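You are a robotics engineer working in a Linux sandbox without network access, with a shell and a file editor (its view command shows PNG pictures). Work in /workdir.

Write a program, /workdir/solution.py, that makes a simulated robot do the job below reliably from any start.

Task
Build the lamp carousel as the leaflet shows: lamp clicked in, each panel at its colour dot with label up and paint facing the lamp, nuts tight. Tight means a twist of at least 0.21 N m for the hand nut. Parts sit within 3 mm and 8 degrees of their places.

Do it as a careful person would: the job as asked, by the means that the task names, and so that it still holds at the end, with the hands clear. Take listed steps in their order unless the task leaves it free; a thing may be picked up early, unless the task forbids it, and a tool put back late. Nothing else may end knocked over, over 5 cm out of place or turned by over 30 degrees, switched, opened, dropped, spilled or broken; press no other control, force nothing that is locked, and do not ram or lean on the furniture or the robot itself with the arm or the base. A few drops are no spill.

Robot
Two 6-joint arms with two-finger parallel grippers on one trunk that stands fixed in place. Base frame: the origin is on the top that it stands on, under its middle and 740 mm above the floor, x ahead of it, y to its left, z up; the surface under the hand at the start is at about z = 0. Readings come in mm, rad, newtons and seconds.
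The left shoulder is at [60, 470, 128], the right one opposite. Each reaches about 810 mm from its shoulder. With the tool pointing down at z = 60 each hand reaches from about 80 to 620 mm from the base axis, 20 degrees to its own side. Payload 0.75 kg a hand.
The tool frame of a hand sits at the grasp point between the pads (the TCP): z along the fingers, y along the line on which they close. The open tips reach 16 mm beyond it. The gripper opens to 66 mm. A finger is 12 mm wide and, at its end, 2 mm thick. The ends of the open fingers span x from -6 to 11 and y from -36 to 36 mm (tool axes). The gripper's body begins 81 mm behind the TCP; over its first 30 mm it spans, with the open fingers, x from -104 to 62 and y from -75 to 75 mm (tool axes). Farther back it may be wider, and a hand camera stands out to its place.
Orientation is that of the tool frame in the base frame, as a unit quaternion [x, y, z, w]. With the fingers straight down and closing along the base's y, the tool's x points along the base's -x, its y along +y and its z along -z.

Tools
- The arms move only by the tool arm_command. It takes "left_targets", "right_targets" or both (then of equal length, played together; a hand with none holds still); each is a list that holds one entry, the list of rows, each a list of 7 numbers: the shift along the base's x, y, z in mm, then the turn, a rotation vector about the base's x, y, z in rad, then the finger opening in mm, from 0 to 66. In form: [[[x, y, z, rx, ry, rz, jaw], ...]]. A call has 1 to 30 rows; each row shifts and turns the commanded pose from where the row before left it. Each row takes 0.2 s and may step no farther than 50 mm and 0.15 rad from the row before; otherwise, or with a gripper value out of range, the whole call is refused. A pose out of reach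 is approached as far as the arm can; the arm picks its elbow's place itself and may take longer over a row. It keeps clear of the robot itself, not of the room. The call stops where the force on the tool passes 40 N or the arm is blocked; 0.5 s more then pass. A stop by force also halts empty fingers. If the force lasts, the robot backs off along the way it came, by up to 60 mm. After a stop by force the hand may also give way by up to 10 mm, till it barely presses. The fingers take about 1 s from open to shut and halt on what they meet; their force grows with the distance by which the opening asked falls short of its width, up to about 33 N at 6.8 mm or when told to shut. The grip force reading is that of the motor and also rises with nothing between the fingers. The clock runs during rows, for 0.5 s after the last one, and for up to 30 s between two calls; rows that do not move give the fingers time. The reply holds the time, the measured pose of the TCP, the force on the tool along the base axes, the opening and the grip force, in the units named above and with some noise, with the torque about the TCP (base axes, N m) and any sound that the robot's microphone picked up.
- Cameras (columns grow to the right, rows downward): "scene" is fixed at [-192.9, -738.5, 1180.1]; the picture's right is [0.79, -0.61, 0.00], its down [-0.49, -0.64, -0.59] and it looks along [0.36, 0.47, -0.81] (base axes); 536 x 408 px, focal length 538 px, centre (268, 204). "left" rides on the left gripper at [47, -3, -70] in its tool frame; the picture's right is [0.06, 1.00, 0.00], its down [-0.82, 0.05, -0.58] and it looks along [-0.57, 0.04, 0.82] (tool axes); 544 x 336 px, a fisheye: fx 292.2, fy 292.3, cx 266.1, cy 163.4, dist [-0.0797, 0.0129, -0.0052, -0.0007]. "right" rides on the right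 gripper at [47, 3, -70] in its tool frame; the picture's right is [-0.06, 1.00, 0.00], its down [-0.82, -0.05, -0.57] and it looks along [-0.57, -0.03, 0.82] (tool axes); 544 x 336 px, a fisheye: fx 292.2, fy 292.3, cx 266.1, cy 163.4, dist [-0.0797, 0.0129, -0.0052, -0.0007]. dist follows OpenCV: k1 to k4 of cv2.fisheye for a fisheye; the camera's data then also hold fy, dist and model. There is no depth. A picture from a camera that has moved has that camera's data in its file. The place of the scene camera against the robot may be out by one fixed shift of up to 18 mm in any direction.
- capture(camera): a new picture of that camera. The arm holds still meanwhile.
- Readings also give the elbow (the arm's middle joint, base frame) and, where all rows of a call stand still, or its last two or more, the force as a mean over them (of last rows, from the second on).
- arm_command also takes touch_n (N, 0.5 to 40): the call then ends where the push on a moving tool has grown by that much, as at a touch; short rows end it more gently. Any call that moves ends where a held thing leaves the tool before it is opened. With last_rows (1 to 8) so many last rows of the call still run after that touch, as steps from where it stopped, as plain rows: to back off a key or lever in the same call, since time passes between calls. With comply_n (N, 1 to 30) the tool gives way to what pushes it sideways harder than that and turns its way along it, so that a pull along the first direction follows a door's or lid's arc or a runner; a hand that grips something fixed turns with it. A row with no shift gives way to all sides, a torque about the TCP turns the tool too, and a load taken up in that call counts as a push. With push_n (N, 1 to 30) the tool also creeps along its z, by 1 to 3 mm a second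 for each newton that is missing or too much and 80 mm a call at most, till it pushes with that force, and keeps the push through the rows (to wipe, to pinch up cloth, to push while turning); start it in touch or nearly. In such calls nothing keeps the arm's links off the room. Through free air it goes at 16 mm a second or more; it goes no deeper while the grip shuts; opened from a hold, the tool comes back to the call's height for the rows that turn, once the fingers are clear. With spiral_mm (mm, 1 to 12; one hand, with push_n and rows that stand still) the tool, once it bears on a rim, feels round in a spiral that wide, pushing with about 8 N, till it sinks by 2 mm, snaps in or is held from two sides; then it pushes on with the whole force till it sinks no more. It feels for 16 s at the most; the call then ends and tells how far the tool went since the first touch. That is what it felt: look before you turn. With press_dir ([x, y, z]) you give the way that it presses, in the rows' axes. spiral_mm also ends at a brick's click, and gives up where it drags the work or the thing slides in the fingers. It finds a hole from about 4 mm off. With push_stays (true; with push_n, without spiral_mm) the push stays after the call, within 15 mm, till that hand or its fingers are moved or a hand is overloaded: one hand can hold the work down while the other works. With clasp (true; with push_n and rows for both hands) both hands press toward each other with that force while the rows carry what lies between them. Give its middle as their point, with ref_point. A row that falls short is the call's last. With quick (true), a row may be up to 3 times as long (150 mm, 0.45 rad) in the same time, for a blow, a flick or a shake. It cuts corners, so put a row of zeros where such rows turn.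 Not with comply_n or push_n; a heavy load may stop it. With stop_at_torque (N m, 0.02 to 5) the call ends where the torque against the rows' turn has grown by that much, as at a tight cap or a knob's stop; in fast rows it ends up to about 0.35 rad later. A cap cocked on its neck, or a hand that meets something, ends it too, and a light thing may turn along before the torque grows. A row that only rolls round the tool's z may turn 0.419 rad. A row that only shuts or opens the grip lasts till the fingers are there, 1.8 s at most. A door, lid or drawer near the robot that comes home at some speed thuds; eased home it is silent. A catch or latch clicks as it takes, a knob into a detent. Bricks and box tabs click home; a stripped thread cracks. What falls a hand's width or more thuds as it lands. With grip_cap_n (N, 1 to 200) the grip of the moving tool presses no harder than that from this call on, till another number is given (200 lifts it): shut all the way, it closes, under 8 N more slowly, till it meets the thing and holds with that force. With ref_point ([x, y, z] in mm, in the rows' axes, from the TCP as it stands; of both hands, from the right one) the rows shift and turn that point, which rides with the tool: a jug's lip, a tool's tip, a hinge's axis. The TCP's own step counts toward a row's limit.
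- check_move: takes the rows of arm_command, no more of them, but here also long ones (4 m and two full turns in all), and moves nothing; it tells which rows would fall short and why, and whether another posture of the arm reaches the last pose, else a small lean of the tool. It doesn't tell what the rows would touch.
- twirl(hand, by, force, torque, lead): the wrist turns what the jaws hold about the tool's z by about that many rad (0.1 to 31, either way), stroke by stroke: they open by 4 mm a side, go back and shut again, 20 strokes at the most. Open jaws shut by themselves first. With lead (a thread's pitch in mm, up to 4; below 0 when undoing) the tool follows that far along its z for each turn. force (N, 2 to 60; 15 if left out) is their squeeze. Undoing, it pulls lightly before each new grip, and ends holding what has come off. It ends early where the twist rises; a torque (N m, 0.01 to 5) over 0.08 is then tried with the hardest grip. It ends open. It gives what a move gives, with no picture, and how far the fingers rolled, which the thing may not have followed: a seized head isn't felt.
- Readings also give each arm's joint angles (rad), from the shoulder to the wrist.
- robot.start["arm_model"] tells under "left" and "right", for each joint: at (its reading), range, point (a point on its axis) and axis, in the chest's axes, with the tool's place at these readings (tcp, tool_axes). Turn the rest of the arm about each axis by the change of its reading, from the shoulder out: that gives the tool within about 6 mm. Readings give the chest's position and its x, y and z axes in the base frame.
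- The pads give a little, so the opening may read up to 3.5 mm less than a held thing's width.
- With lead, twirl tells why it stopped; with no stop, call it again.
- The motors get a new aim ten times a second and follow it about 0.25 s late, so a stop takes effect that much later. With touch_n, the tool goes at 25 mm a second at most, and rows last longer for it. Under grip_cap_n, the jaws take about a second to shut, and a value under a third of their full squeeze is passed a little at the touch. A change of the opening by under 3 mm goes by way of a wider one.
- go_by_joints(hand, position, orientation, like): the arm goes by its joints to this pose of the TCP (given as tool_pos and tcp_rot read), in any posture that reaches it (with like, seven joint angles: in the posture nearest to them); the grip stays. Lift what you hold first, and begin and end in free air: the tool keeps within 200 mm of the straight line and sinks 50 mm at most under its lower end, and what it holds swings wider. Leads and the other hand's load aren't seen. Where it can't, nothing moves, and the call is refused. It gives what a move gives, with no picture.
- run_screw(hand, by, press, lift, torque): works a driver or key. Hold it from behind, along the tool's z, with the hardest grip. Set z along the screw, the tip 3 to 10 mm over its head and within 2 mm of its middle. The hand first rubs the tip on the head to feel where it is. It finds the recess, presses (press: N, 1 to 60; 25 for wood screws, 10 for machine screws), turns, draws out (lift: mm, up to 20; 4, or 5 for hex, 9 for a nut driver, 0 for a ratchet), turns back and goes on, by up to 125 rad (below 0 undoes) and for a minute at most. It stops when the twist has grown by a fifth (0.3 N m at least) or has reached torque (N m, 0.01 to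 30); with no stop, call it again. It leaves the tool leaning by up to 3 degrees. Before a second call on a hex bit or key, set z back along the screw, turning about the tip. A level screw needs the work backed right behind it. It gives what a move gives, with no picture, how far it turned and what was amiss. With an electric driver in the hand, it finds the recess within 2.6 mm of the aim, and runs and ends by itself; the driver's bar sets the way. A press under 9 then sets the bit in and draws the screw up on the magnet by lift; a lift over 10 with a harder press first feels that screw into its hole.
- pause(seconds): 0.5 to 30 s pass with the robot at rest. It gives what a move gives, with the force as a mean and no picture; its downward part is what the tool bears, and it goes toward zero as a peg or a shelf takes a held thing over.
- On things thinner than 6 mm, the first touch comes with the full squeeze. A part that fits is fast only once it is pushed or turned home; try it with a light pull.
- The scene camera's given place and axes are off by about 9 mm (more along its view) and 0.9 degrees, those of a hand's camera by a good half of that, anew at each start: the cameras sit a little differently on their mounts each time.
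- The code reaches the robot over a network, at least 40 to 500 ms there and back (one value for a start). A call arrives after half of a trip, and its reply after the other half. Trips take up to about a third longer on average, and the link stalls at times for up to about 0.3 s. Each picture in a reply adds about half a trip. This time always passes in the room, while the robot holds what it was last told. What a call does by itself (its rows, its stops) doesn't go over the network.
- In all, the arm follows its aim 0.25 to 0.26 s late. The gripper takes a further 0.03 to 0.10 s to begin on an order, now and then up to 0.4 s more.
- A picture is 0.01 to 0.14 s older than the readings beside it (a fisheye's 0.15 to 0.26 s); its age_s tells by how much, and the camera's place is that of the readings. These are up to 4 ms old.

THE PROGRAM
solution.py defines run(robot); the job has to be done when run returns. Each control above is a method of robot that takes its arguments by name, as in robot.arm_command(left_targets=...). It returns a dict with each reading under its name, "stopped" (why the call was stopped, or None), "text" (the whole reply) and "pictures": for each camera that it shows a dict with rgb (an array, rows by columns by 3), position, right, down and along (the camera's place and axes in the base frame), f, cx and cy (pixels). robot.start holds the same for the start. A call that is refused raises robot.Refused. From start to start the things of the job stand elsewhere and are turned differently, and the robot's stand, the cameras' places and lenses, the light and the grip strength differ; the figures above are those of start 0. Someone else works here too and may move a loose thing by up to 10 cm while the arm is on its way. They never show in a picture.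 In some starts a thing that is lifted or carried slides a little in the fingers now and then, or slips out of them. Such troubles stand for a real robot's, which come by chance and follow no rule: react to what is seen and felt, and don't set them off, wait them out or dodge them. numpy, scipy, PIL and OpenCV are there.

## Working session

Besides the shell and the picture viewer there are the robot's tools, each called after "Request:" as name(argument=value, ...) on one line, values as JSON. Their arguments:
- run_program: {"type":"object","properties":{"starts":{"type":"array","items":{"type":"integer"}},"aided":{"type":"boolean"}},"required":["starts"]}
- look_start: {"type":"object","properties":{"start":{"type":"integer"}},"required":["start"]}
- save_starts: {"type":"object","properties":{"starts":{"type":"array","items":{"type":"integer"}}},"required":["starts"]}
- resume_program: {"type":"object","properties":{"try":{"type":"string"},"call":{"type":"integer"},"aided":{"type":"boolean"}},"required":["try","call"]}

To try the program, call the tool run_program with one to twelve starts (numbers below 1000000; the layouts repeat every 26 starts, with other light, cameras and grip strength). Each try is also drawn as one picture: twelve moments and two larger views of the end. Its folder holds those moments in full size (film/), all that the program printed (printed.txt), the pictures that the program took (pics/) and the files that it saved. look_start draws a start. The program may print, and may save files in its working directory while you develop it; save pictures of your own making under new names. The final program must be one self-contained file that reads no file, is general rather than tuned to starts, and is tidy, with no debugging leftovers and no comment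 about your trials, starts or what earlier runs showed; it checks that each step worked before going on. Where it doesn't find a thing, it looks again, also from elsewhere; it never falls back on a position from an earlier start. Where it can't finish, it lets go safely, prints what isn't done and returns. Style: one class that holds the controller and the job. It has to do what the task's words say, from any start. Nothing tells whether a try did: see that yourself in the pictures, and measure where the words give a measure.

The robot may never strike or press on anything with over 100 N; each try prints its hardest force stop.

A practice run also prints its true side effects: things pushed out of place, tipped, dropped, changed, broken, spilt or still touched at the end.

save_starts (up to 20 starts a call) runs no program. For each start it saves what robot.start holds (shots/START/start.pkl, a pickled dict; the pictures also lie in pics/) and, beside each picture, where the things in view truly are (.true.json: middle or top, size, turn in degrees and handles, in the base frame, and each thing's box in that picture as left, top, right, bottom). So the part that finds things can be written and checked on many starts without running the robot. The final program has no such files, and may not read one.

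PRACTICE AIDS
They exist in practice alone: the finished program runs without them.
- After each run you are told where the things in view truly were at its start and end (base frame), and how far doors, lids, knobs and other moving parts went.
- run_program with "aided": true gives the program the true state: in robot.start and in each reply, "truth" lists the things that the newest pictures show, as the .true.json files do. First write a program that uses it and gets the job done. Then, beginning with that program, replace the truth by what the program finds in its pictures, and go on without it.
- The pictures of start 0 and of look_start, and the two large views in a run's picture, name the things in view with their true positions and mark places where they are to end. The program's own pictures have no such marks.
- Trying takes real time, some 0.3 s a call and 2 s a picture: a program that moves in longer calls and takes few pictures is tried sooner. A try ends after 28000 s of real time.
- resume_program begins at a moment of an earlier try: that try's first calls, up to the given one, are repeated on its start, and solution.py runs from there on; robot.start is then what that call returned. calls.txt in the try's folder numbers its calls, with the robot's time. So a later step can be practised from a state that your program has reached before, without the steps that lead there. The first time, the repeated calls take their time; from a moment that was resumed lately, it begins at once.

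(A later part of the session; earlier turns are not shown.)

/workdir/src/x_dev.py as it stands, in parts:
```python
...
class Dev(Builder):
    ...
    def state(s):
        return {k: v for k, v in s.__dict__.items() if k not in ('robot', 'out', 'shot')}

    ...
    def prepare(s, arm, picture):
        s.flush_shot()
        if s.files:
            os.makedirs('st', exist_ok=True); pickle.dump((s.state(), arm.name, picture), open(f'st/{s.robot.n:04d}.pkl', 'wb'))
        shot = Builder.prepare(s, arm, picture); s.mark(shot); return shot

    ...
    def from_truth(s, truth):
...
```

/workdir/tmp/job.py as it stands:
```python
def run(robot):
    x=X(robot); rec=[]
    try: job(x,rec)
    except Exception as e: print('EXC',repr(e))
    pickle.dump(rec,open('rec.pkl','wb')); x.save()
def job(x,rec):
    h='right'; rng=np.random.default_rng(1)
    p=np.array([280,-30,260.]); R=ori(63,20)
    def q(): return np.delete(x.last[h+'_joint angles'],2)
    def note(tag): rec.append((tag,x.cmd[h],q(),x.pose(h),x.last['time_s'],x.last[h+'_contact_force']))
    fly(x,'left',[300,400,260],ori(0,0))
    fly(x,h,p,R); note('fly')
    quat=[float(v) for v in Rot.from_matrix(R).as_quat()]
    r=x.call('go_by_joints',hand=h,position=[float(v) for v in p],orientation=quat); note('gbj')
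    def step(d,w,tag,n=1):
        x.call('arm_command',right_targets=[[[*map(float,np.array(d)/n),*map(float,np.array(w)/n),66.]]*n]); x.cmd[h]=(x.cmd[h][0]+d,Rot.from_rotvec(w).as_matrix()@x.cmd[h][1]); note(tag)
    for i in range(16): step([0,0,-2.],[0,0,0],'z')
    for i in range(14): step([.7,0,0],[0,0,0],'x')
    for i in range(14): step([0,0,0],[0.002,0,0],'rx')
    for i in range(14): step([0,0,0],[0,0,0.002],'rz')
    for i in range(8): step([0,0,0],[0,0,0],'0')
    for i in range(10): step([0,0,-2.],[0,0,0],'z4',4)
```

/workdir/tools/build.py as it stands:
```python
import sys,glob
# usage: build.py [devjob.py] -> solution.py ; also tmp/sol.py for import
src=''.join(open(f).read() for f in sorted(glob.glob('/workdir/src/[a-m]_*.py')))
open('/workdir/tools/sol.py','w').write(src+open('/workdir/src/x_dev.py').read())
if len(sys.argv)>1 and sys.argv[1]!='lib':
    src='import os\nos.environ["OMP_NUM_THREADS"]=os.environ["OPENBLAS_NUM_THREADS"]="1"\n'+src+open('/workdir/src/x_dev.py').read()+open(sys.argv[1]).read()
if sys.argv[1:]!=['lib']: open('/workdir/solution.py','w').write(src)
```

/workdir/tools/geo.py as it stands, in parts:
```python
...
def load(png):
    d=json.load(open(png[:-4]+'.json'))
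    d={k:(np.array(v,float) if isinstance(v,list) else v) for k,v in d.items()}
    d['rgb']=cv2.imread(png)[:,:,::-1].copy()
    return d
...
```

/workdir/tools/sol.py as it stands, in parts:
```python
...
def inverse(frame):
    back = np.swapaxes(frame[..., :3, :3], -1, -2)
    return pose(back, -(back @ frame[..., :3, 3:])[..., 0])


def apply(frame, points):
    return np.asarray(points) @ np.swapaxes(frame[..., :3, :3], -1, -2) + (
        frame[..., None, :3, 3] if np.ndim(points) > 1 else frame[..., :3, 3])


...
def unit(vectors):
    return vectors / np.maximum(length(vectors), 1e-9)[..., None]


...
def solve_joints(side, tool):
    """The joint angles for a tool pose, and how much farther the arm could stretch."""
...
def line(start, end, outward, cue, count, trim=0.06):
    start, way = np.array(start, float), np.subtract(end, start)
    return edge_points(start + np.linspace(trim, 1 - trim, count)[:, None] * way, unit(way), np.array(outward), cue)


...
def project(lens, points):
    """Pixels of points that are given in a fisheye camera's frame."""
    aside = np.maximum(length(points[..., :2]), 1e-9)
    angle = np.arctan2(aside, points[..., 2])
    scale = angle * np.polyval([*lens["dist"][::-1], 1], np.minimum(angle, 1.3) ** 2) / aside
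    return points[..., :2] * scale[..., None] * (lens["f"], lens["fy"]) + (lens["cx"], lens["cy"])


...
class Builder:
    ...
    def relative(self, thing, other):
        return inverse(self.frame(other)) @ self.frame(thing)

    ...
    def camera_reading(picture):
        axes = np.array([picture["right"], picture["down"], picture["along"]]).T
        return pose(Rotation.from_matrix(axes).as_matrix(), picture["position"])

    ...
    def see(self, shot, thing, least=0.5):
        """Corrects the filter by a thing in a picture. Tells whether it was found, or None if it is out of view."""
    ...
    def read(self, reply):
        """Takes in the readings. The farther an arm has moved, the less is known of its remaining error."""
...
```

```bash
cd /workdir
cat > tools/rect.py <<'E'
from sol import *
def rect(b,shot,thing,origin,u,v,ur,vr,sc=6,grid=5,gamma=1.0):
    us=np.arange(ur[0],ur[1],1/sc); vs=np.arange(vr[1],vr[0],-1/sc); U,V=np.meshgrid(us,vs)
    P=np.array(origin)+U[...,None]*u+V[...,None]*v
    uv=project(shot.lens,apply(b.relative(thing,shot.arm.camera),P.reshape(-1,3))).reshape(U.shape+(2,)).astype('f')
    im=cv2.remap(shot.lens['rgb'][:,:,::-1].copy(),uv,None,cv2.INTER_CUBIC); im=(255*(im/255)**gamma).astype(np.uint8); o=im.copy()
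    for a in range(int(np.ceil(ur[0]/grid))*grid,int(ur[1])+1,grid):
        x=int((a-ur[0])*sc); cv2.line(o,(x,0),(x,len(vs)),(0,255,255) if a%(2*grid)==0 else (255,255,0),1)
    for a in range(int(np.ceil(vr[0]/grid))*grid,int(vr[1])+1,grid):
        y=int((vr[1]-a)*sc); cv2.line(o,(0,y),(len(us),y),(0,255,255) if a%(2*grid)==0 else (255,255,0),1)
    im=cv2.addWeighted(im,0.8,o,0.2,0)
    for a in range(int(np.ceil(vr[0]/grid/2))*grid*2,int(vr[1])+1,2*grid): cv2.putText(im,str(a),(0,int((vr[1]-a)*sc)+4),0,0.4,(0,0,255),1)
    for a in range(int(np.ceil(ur[0]/grid/2))*grid*2,int(ur[1])+1,2*grid): cv2.putText(im,str(a),(int((a-ur[0])*sc)-6,10),0,0.4,(0,0,255),1)
    return im
def side(b,shot,thing,ur,vr,**k):
    eye=b.relative(shot.arm.camera,thing)[:3,3]; u=unit(np.cross(Z,eye))
    return rect(b,shot,thing,[0,0,0],u,Z,ur,vr,**k)
def hcat(ims):
    h=max(i.shape[0] for i in ims); return np.hstack([np.pad(i,((0,h-i.shape[0]),(0,4),(0,0))) for i in ims])
def vcat(ims):
    w=max(i.shape[1] for i in ims); return np.vstack([np.pad(i,((0,4),(0,w-i.shape[1]),(0,0))) for i in ims])
E
cat > tmp/r6.py <<'E'
import sys,os; os.environ['OMP_NUM_THREADS']='1'; sys.path.insert(0,'tools')
from rect import *; from mont import mont
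Dev.files=False
st=pickle.load(open('shots/10/start.pkl','rb'))
import json
log=pickle.load(open('runs/006_start10/log.pkl','rb'))
b=Dev(Record(start=st)); b.from_truth(json.load(open('shots/10/pics/000_scene.true.json'))); b.quiet=True
for h,a in b.arms.items(): sh=b.prepare(a,st['pictures'][h])
S={}
for i,(n,kw,r) in enumerate(log):
    if n!='capture': 
        if 'left_tool_pos' in r: b.read(r)
        continue
    a=b.arms[kw['camera']]; pic=r['pictures'][a.name]; a.joints=solve_joints(a.name,b.camera_reading(pic)@inverse(a.mount))[0]
    sh=b.prepare(a,pic)
    for t in [b.base,b.lid,b.ring,b.wide,*b.spacers,b.lamp,*b.nuts,b.narrow]+([b.panel_rack,b.lamp_rack,*b.panels.values()] if len(sys.argv)>1 else []): b.see(sh,t)
    c=copy.copy(b); c.__dict__=copy.deepcopy(b.state()); sh.arm=c.arms[a.name]; S[i+1]=(c,sh)
print(list(S)); pickle.dump({k:(c.__dict__,s) for k,(c,s) in S.items()},open('tmp/S.pkl','wb'))
E
python3 tmp/r6.py; cat > tmp/a.py <<'E'
import sys,os; sys.path.insert(0,'tools')
from rect import *
S=pickle.load(open('tmp/S.pkl','rb'))
def get(k):
    b=Dev.__new__(Dev); b.__dict__=S[k][0]; return b,S[k][1]
r=[]
for k in(54,59,85,90): b,s=get(k); r.append(side(b,s,b.lamp,(-16,16),(-8,132)))
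b,s=get(76); c=[side(b,s,b.lid,(-32,32),(-15,32))]
b,s=get(73); c.append(rect(b,s,b.lid,[0,0,17],X,Y,(-32,32),(-30,30)))
b,s=get(68); c.append(rect(b,s,b.spacers[2],[0,0,122],X,Y,(-12,12),(-9,9),sc=12))
r.append(vcat(c))
b,s=get(81); c=[rect(b,s,b.nuts[0],[0,0,16],X,Y,(-20,20),(-20,20),sc=10,gamma=.5)]
b,s=get(85); c.append(rect(b,s,b.wide,[0,0,114],X,Y,(-30,30),(-30,30)))
r.append(vcat(c))
cv2.imwrite('tmp/m.png',hcat(r))
E
python3 tmp/a.py
```

```text
[2, 4, 6, 8, 10, 12, 17, 21, 25, 29, 33, 37, 41, 45, 49, 53, 57, 61, 63, 67, 71, 75, 79, 81, 83]Traceback (most recent call last):
  File "/workdir/tmp/a.py", line 7, in <module>
    for k in(54,59,85,90): b,s=get(k); r.append(side(b,s,b.lamp,(-16,16),(-8,132)))
                               ~~~^^^
  File "/workdir/tmp/a.py", line 5, in get
    b=Dev.__new__(Dev); b.__dict__=S[k][0]; return b,S[k][1]
                                   ~^^^
KeyError: 54
```

View /workdir/tmp/m.png

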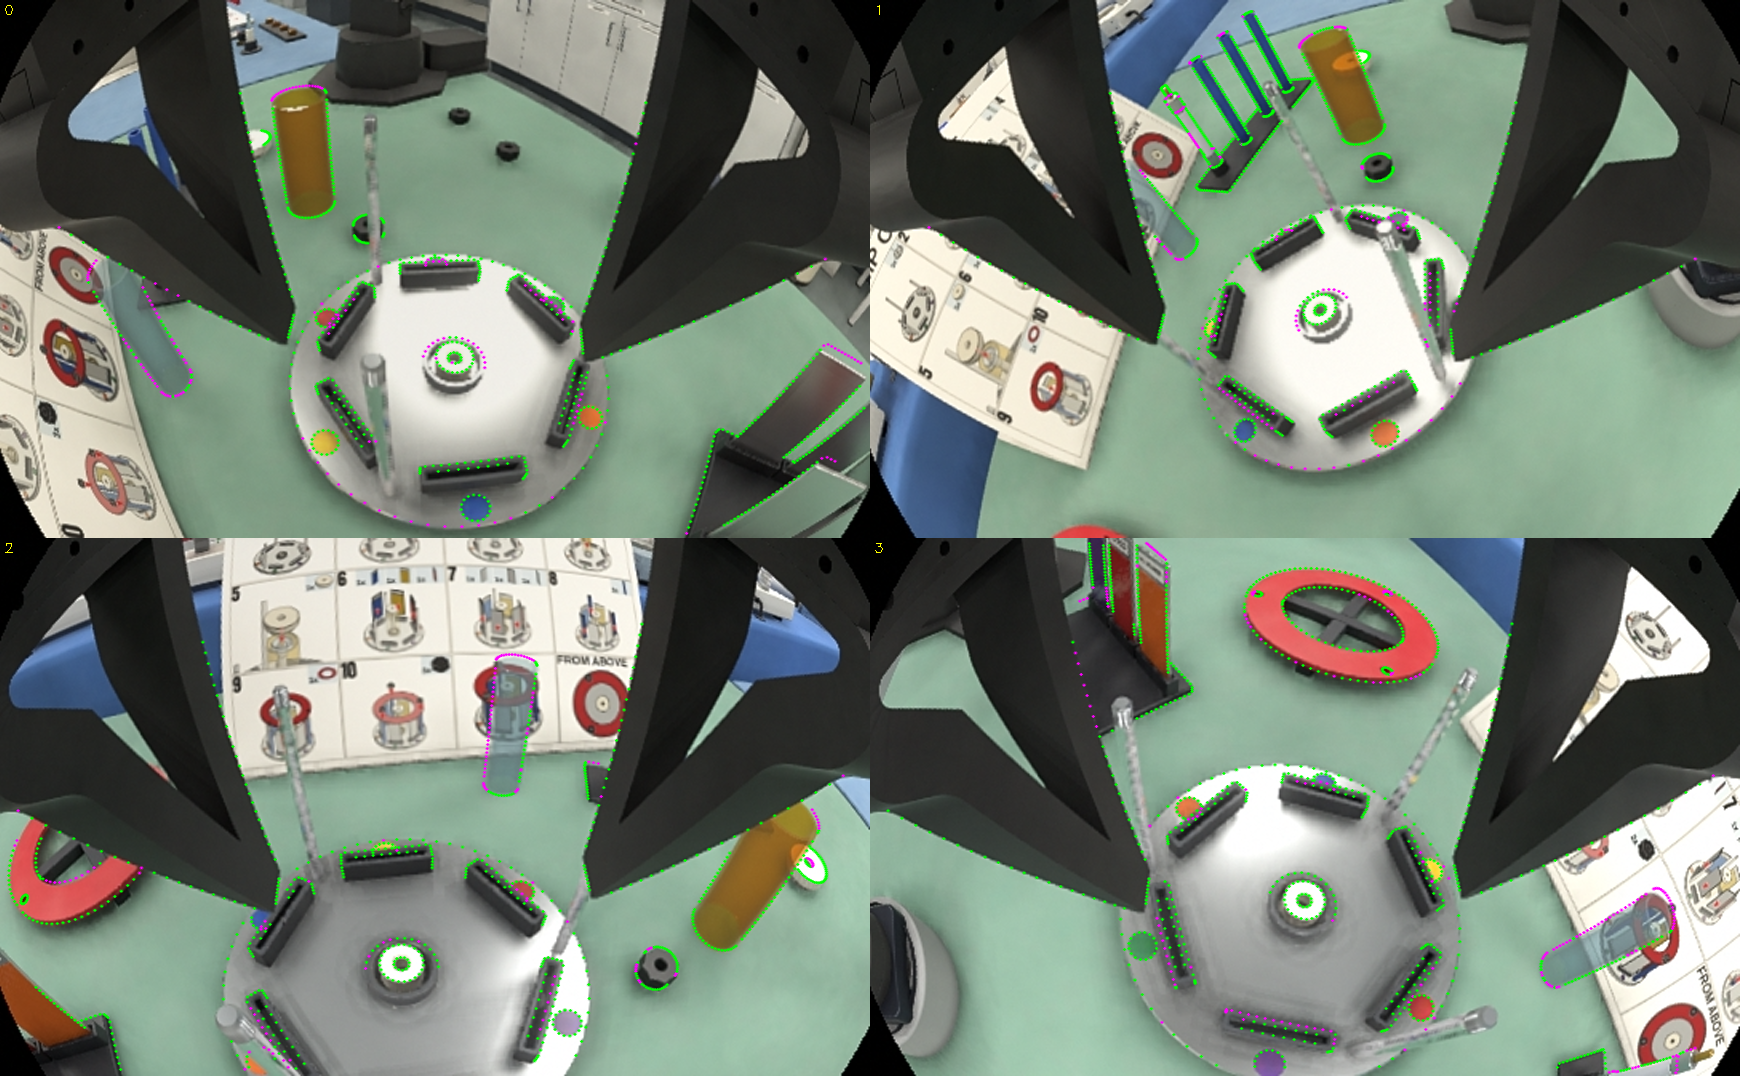

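```bash
cd /workdir && sed -i 's/for k in(54,59,85,90)/for k in(45,49,71,75)/; s/get(76)/get(63)/; s/get(73)/get(61)/; s/get(68)/get(57)/; s/get(81)/get(67)/; s/get(85)/get(71)/' tmp/a.py && python3 tmp/a.py
```

```text
(no output)
```

View /workdir/tmp/m.png

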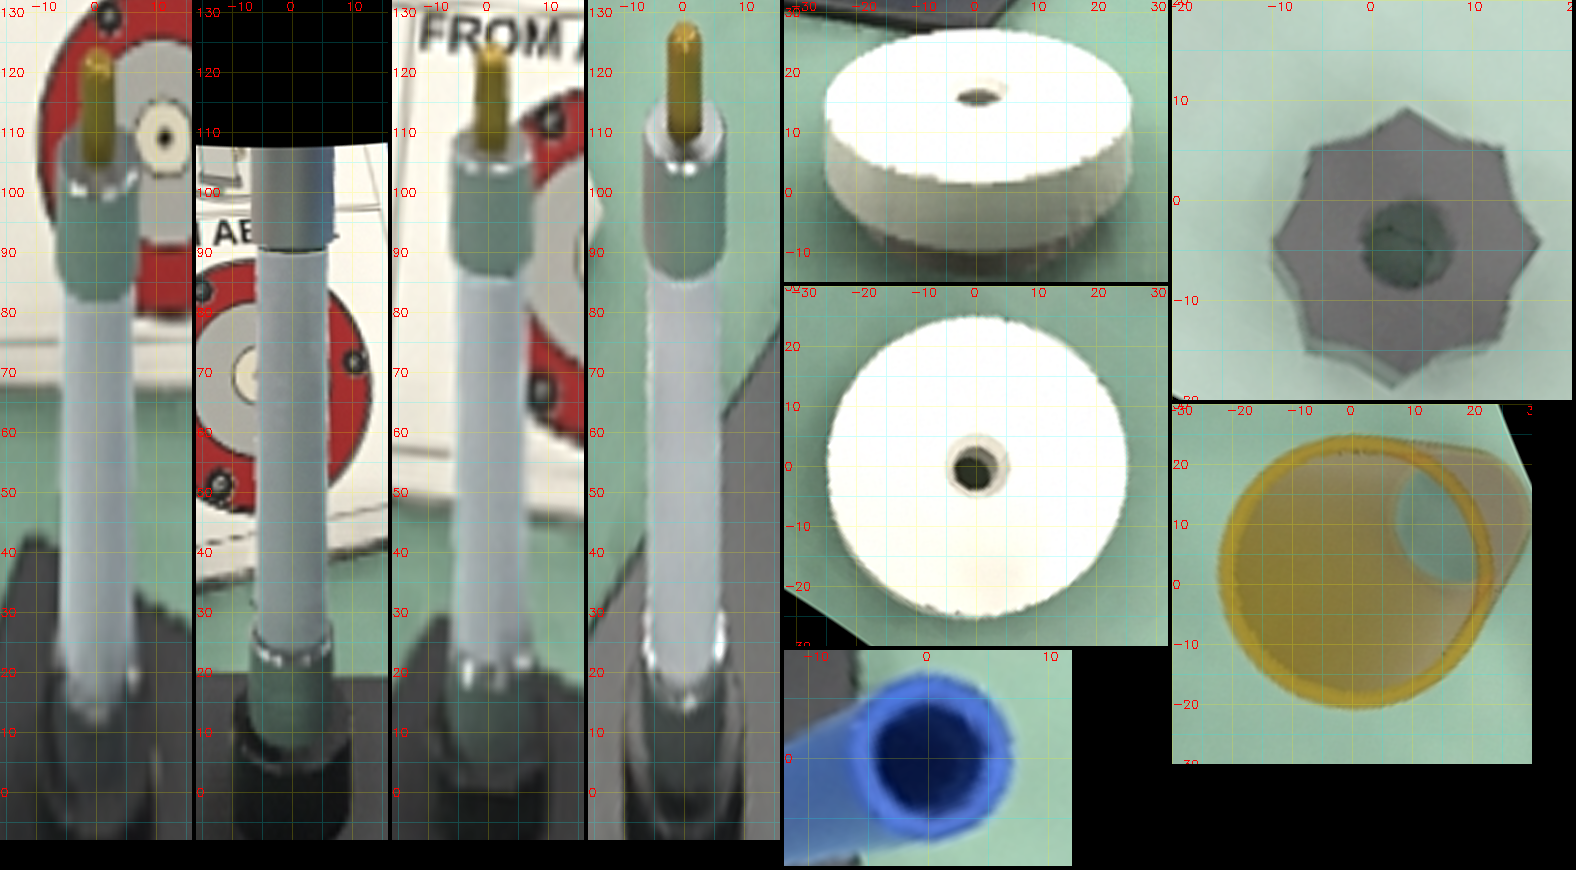

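```bash
cd /workdir && ls -la . src tools tmp runs | head -150
```

```text
.:
total 48
drwxr-xr-x  9 agent agent 4096 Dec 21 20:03 .
drwxr-xr-x 22 root  root  4096 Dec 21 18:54 ..
drwxr-xr-x  2 agent agent 4096 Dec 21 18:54 pics
drwxr-xr-x 14 agent agent 4096 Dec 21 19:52 runs
drwxr-xr-x 28 agent agent 4096 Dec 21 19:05 shots
-rw-r--r--  1 agent agent 5815 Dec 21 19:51 solution.py
drwxr-xr-x  2 agent agent 4096 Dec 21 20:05 src
drwxr-xr-x  3 agent agent 4096 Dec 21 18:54 start0
drwxr-xr-x  2 agent agent 4096 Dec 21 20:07 tmp
drwxr-xr-x  2 agent agent 4096 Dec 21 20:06 tools

runs:
total 56
drwxr-xr-x 14 agent agent 4096 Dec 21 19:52 .
drwxr-xr-x  9 agent agent 4096 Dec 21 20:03 ..
drwxr-xr-x  3 agent agent 4096 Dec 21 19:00 002_start1
drwxr-xr-x  4 agent agent 4096 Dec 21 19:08 004_start10
drwxr-xr-x  4 agent agent 4096 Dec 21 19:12 005_start18
drwxr-xr-x  4 agent agent 4096 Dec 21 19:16 006_start10
drwxr-xr-x  4 agent agent 4096 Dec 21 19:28 007_start10
drwxr-xr-x  4 agent agent 4096 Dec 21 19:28 007_start18
drwxr-xr-x  4 agent agent 4096 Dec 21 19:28 007_start7
drwxr-xr-x  4 agent agent 4096 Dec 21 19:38 008_start10
drwxr-xr-x  4 agent agent 4096 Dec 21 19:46 009_start10
drwxr-xr-x  4 agent agent 4096 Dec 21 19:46 009_start18
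drwxr-xr-x  4 agent agent 4096 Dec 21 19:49 010_start10
drwxr-xr-x  4 agent agent 4096 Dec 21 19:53 011_start10

src:
total 68
drwxr-xr-x 2 agent agent  4096 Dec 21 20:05 .
drwxr-xr-x 9 agent agent  4096 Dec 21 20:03 ..
-rw-r--r-- 1 agent agent  9577 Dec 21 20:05 a_geom.py
-rw-r--r-- 1 agent agent  9543 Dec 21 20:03 b_vision.py
-rw-r--r-- 1 agent agent  4670 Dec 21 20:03 c_parts.py
-rw-r--r-- 1 agent agent 19796 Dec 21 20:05 d_core.py
-rw-r--r-- 1 agent agent  4602 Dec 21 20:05 x_dev.py

tmp:
total 937616
drwxr-xr-x 2 agent agent      4096 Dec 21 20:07 .
drwxr-xr-x 9 agent agent      4096 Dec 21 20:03 ..
-rw-r--r-- 1 agent agent 902690520 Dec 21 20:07 S.pkl
-rw-r--r-- 1 agent agent       684 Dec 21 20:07 a.py
-rw-r--r-- 1 agent agent      2257 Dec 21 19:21 ba.py
-rw-r--r-- 1 agent agent      3159 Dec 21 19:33 fing.py
-rw-r--r-- 1 agent agent      1185 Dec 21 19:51 job.py
-rw-r--r-- 1 agent agent   1420329 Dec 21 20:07 m.png
-rw-r--r-- 1 agent agent   3214057 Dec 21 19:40 m2.png
-rw-r--r-- 1 agent agent      2249 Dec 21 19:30 model.py
-rw-r--r-- 1 agent agent      2899 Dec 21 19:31 model2.py
-rw-r--r-- 1 agent agent  52741479 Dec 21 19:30 poses.pkl
-rw-r--r-- 1 agent agent      1602 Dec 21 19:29 poses.py
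-rw-r--r-- 1 agent agent      1044 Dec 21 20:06 r6.py

tools:
total 96
drwxr-xr-x 2 agent agent  4096 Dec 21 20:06 .
drwxr-xr-x 9 agent agent  4096 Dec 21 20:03 ..
-rw-r--r-- 1 agent agent  1894 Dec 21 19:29 basem.py
-rw-r--r-- 1 agent agent   525 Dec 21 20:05 build.py
-rw-r--r-- 1 agent agent  4727 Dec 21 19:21 ef.py
-rw-r--r-- 1 agent agent  3308 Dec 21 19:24 exlib.py
-rw-r--r-- 1 agent agent  1687 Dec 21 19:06 geo.py
-rw-r--r-- 1 agent agent  1322 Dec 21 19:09 kin.py
-rw-r--r-- 1 agent agent  1023 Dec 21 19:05 mont.py
-rw-r--r-- 1 agent agent  1568 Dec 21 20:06 rect.py
-rw-r--r-- 1 agent agent 48188 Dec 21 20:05 sol.py
-rw-r--r-- 1 agent agent   625 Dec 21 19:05 summ.py
```

```bash
cd /workdir && cat src/a_geom.py
```

```text
"""Builds the lamp carousel with both arms, guided by the two hand cameras.

Every thing, each hand and each camera has a pose in one tree, and one Kalman filter holds the errors of all of them
together with the errors of the arms. Pictures correct the filter by matching the edges of known shapes. Lengths are
in mm, angles in rad, and a pose is a 4 x 4 matrix.
"""
from itertools import product
from types import SimpleNamespace as Record

import cv2
import numpy as np
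from scipy.spatial.transform import Rotation

X, Y, Z = np.eye(3)
DEG = np.pi / 180


# ---------------------------------------------------------------- poses

def pose(rotation=np.eye(3), place=(0, 0, 0)):
    rotation, place = np.asarray(rotation), np.asarray(place)
    out = np.zeros(np.broadcast_shapes(rotation.shape[:-2], place.shape[:-1]) + (4, 4))
    out[..., :3, :3], out[..., :3, 3], out[..., 3, 3] = rotation, place, 1
    return out


def shift(*place):
    return pose(place=np.stack(np.broadcast_arrays(*place), -1))


def spin(axis, angle):
    out = np.zeros(np.shape(angle) + (4, 4)) + np.eye(4)
    i, j = (axis + 1) % 3, (axis + 2) % 3
    out[..., i, i] = out[..., j, j] = np.cos(angle)
    out[..., j, i], out[..., i, j] = np.sin(angle), -np.sin(angle)
    return out


def inverse(frame):
    back = np.swapaxes(frame[..., :3, :3], -1, -2)
    return pose(back, -(back @ frame[..., :3, 3:])[..., 0])


def apply(frame, points):
    return np.asarray(points) @ np.swapaxes(frame[..., :3, :3], -1, -2) + (
        frame[..., None, :3, 3] if np.ndim(points) > 1 else frame[..., :3, 3])


def from_twist(twist):
    return pose(Rotation.from_rotvec(twist[3:]).as_matrix(), twist[:3])


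def to_twist(frame):
    return np.r_[frame[:3, 3], Rotation.from_matrix(frame[:3, :3]).as_rotvec()]


def adjoint(frame):
    """Carries a twist from the axes of a frame to those of its parent."""
    turn = frame[:3, :3]
    return np.block([[turn, np.cross(frame[:3, 3], turn.T).T], [np.zeros((3, 3)), turn]])


def length(vectors):
    return np.linalg.norm(vectors, axis=-1)


def unit(vectors):
    return vectors / np.maximum(length(vectors), 1e-9)[..., None]


def heading(vector):
    return np.arctan2(vector[..., 1], vector[..., 0])


def wrapped(angle, period=2 * np.pi):
    return (angle + period / 2) % period - period / 2


def tilt(frame):
    return np.arccos(np.clip(frame[2, 2], -1, 1))


def pointing(yaw, lean):
    """A tool that points down, leaning out towards yaw, with its camera on the side that it leans from."""
    return spin(2, yaw) @ spin(1, np.pi - lean)


# ---------------------------------------------------------------- the arms

SHOULDER = {"left": np.array([60, 470, 128.]), "right": np.array([60, -470, 128.])}
UPPER_ARM, FOREARM, WRIST_TO_TOOL = np.array([59.55, 0, 300]), np.array([0, 0, 300.]), 199.7
JOINT_AXES = (2, 1, 1, 2, 1, 2)
JOINT_LOW = np.array([-2.9, -1.75, 0.3, -2.95, 0.3, -2.95])
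JOINT_HIGH = np.array([2.9, 1.17, 2.95, 2.95, 2.13, 2.95])
# The errors of an arm: its stand, joint zeros, backlash, two links, and a rest that changes with the posture.
STAND, ZEROS, LASH, LINK2, LINK3, DRIFT = (slice(a, b) for a, b in ((0, 6), (6, 12), (12, 18), (18, 21), (21, 24), (24, 30)))
ARM_SIGMA = np.repeat([3.2, 0.004, 0.005, 0.031, 0.0015, 0.003, 2.0, 1.0, 0.7, 0.003], 3)
MOUNT_SIGMA = (3, 3, 5.5, 0.006, 0.006, 0.006)
FRICTION = np.array([4.5, 10, 7, 3, 2.5, 3.5]) / 1000


def chain(side, joints, errors=np.zeros(30), way=0):
    """The frames of an arm: its stand, its six joints and its tool."""
    angles = joints + errors[ZEROS] + errors[LASH] * way
    links = {2: UPPER_ARM + errors[LINK2], 3: FOREARM + errors[LINK3]}
    frames = [pose(place=SHOULDER[side]) @ from_twist(errors[STAND])]
    for k, axis in enumerate(JOINT_AXES):
        joint = spin(axis, angles[..., k])
        joint[..., :3, 3] = links.get(k, 0)
        frames.append(frames[-1] @ joint)
    return frames + [frames[-1] @ (shift(0, 0, WRIST_TO_TOOL) @ from_twist(errors[DRIFT]))]


def joint_twists(frames):
    return np.array([np.r_[np.cross(f[:3, 3], f[:3, a]), f[:3, a]] for f, a in zip(frames[1:], JOINT_AXES)]).T


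def solve_joints(side, tool):
    """The joint angles for a tool pose, and how much farther the arm could stretch."""
    wrist = tool[..., :3, 3] - WRIST_TO_TOOL * tool[..., :3, 2] - SHOULDER[side]
    upper, fore, knee = length(UPPER_ARM), length(FOREARM), np.arctan2(UPPER_ARM[0], UPPER_ARM[2])
    span, swing = length(wrist), heading(wrist)
    bend = np.arccos(np.clip((span ** 2 - upper ** 2 - fore ** 2) / (2 * upper * fore), -1, 1))
    lift = np.arctan2(length(wrist[..., :2]), wrist[..., 2]) - np.arctan2(fore * np.sin(bend), upper + fore * np.cos(bend))
    rest = spin(1, -lift - bend) @ spin(2, -swing) @ tool
    joints = (swing, lift - knee, bend + knee, heading(rest[..., :3, 2]), np.arccos(np.clip(rest[..., 2, 2], -1, 1)),
              np.arctan2(rest[..., 2, 1], -rest[..., 2, 0]))
    return np.stack(joints, -1), upper + fore - span


def droop(side, joints):
    """How far the command has to lead each joint against the arm's weight."""
    frames, out = chain(side, joints), np.zeros(np.shape(joints))
    weight, outward = apply(frames[6], 60 * Z), frames[1][..., :3, 0]
    for k, gain in ((1, 4.2e-5), (2, 2.6e-5)):
        out[..., k] = -gain * ((weight - frames[k + 1][..., :3, 3]) * outward).sum(-1)
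    return out


# ---------------------------------------------------------------- solids

def box(x, y, z):
    """A box between the given limits along each axis."""
    limits = np.array([x, y, z], float)
    return Record(frame=pose(place=limits.mean(1)), half=abs(np.diff(limits)[:, 0]) / 2, round=False)


def drum(radius, bottom, top):
    return Record(frame=shift(0, 0, (bottom + top) / 2), half=np.array([radius, radius, (top - bottom) / 2]), round=True)


def placed(frame, solids):
    return [Record(frame=frame @ solid.frame, half=solid.half, round=solid.round) for solid in solids]


def distance_to(solid, points):
    near = abs((points - solid.frame[:3, 3]) @ solid.frame[:3, :3])
    if solid.round:
        near[:, 0], near[:, 1] = np.hypot(near[:, 0], near[:, 1]), -1e3
    near -= solid.half
    return length(np.maximum(near, 0)) + np.minimum(near.max(1), 0)


def clearance(centres, radii, solids, enough=30):
    """For each set of balls, the least gap to the solids and to the table."""
    points = centres.reshape(-1, 3)
    reach = np.broadcast_to(radii, centres.shape[:-1]).ravel()
    gaps = np.minimum(points[:, 2] - reach, enough)
    low, high = (points - (reach + enough)[:, None]).T.copy(), (points + (reach + enough)[:, None]).T.copy()
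    for solid in solids:
        middle, size = solid.frame[:3, 3], abs(solid.frame[:3, :3]) @ solid.half
        near = np.flatnonzero(low[2] < middle[2] + size[2])
        for k in (1, 0):
            near = near[(low[k, near] < middle[k] + size[k]) & (high[k, near] > middle[k] - size[k])]
        gaps[near] = np.minimum(gaps[near], distance_to(solid, points[near]) - reach[near])
    return gaps.reshape(centres.shape[:-1]).min(-1)


def hidden(eye, points, solids, grow=0.0):
    """Which of the points lie behind a solid, seen from the eye."""
    out = np.zeros(len(points), bool)
    end = 1 - (0.8 + 2 * max(grow, 0)) / length(points - eye)
    for solid in solids:
        start, rays = (eye - solid.frame[:3, 3]) @ solid.frame[:3, :3], (points - eye) @ solid.frame[:3, :3] + 1e-9
        half = solid.half + grow
        enter, leave = np.sort([(-half - start) / rays, (half - start) / rays], 0)
        enter, leave = enter.max(1), leave.min(1)
        if solid.round:
            a, b = (rays[:, :2] ** 2).sum(1), rays[:, :2] @ start[:2]
            root = np.sqrt(np.maximum(b * b - a * (start[:2] @ start[:2] - half[0] ** 2), 0))
            enter, leave = np.maximum(enter, (-b - root) / a), np.minimum(leave, (-b + root) / a)
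        out |= (enter < leave) & (leave > 0) & (enter < end)
    return out


def balls(solids, largest=18):
    """Rows of x, y, z and radius that fill the solids."""
    out = []
    for solid in solids:
        radius = min(solid.half.min(), solid.half[0] if solid.round and solid.half[0] < solid.half[2] else largest)
        room = solid.half - radius
        steps = [np.linspace(-r, r, 1 + int(np.ceil(2 * r / max(radius, 9)))) for r in room]
        points = np.array(list(product(*steps)))
        if solid.round:
            points[:, :2] *= np.minimum(1, room[0] / np.maximum(length(points[:, :2]), 1e-9))[:, None]
        out.append(np.c_[apply(solid.frame, points), np.full(len(points), radius)])
    return np.vstack(out)


def hand_solids(opening):
    """The body of a gripper, in its tool frame."""
    wide = opening / 2 + 45
    return [box((-36, 34), (-wide, wide), (-84, -43)), box((-35, 35), (-80, 80), (-113, -79)),
            box((30, 66), (-22, 22), (-100, -60)), box((-117, -30), (-40, 40), (-157, -80)), drum(42, -245, -105)]


def finger_solids(opening):
    return [box((-2 - 0.37 * up, 8 + 0.25 * up), (side * opening / 2, side * (opening / 2 + 2 + 0.44 * up)), (16 - up, 31 - up))
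            for side in (-1, 1) for up in (15, 30, 45, 60)]


def finger_balls(opening):
    """Points on the outside of the two wedge-shaped fingers."""
    out = []
    for side, up in product((-1, 1), (0, 5, 10, 16, 23, 31, 40, 50)):
        xs = np.linspace(-2 - 0.37 * up, 8 + 0.25 * up, 3 + up // 14)
        ys = np.linspace(0.1 * up, 2 + 0.44 * up, 2 + up // 20)
        out += [(x, side * (opening / 2 + y), 16 - up, 0) for x, y in product(xs, ys)]
    return np.array(out)
```

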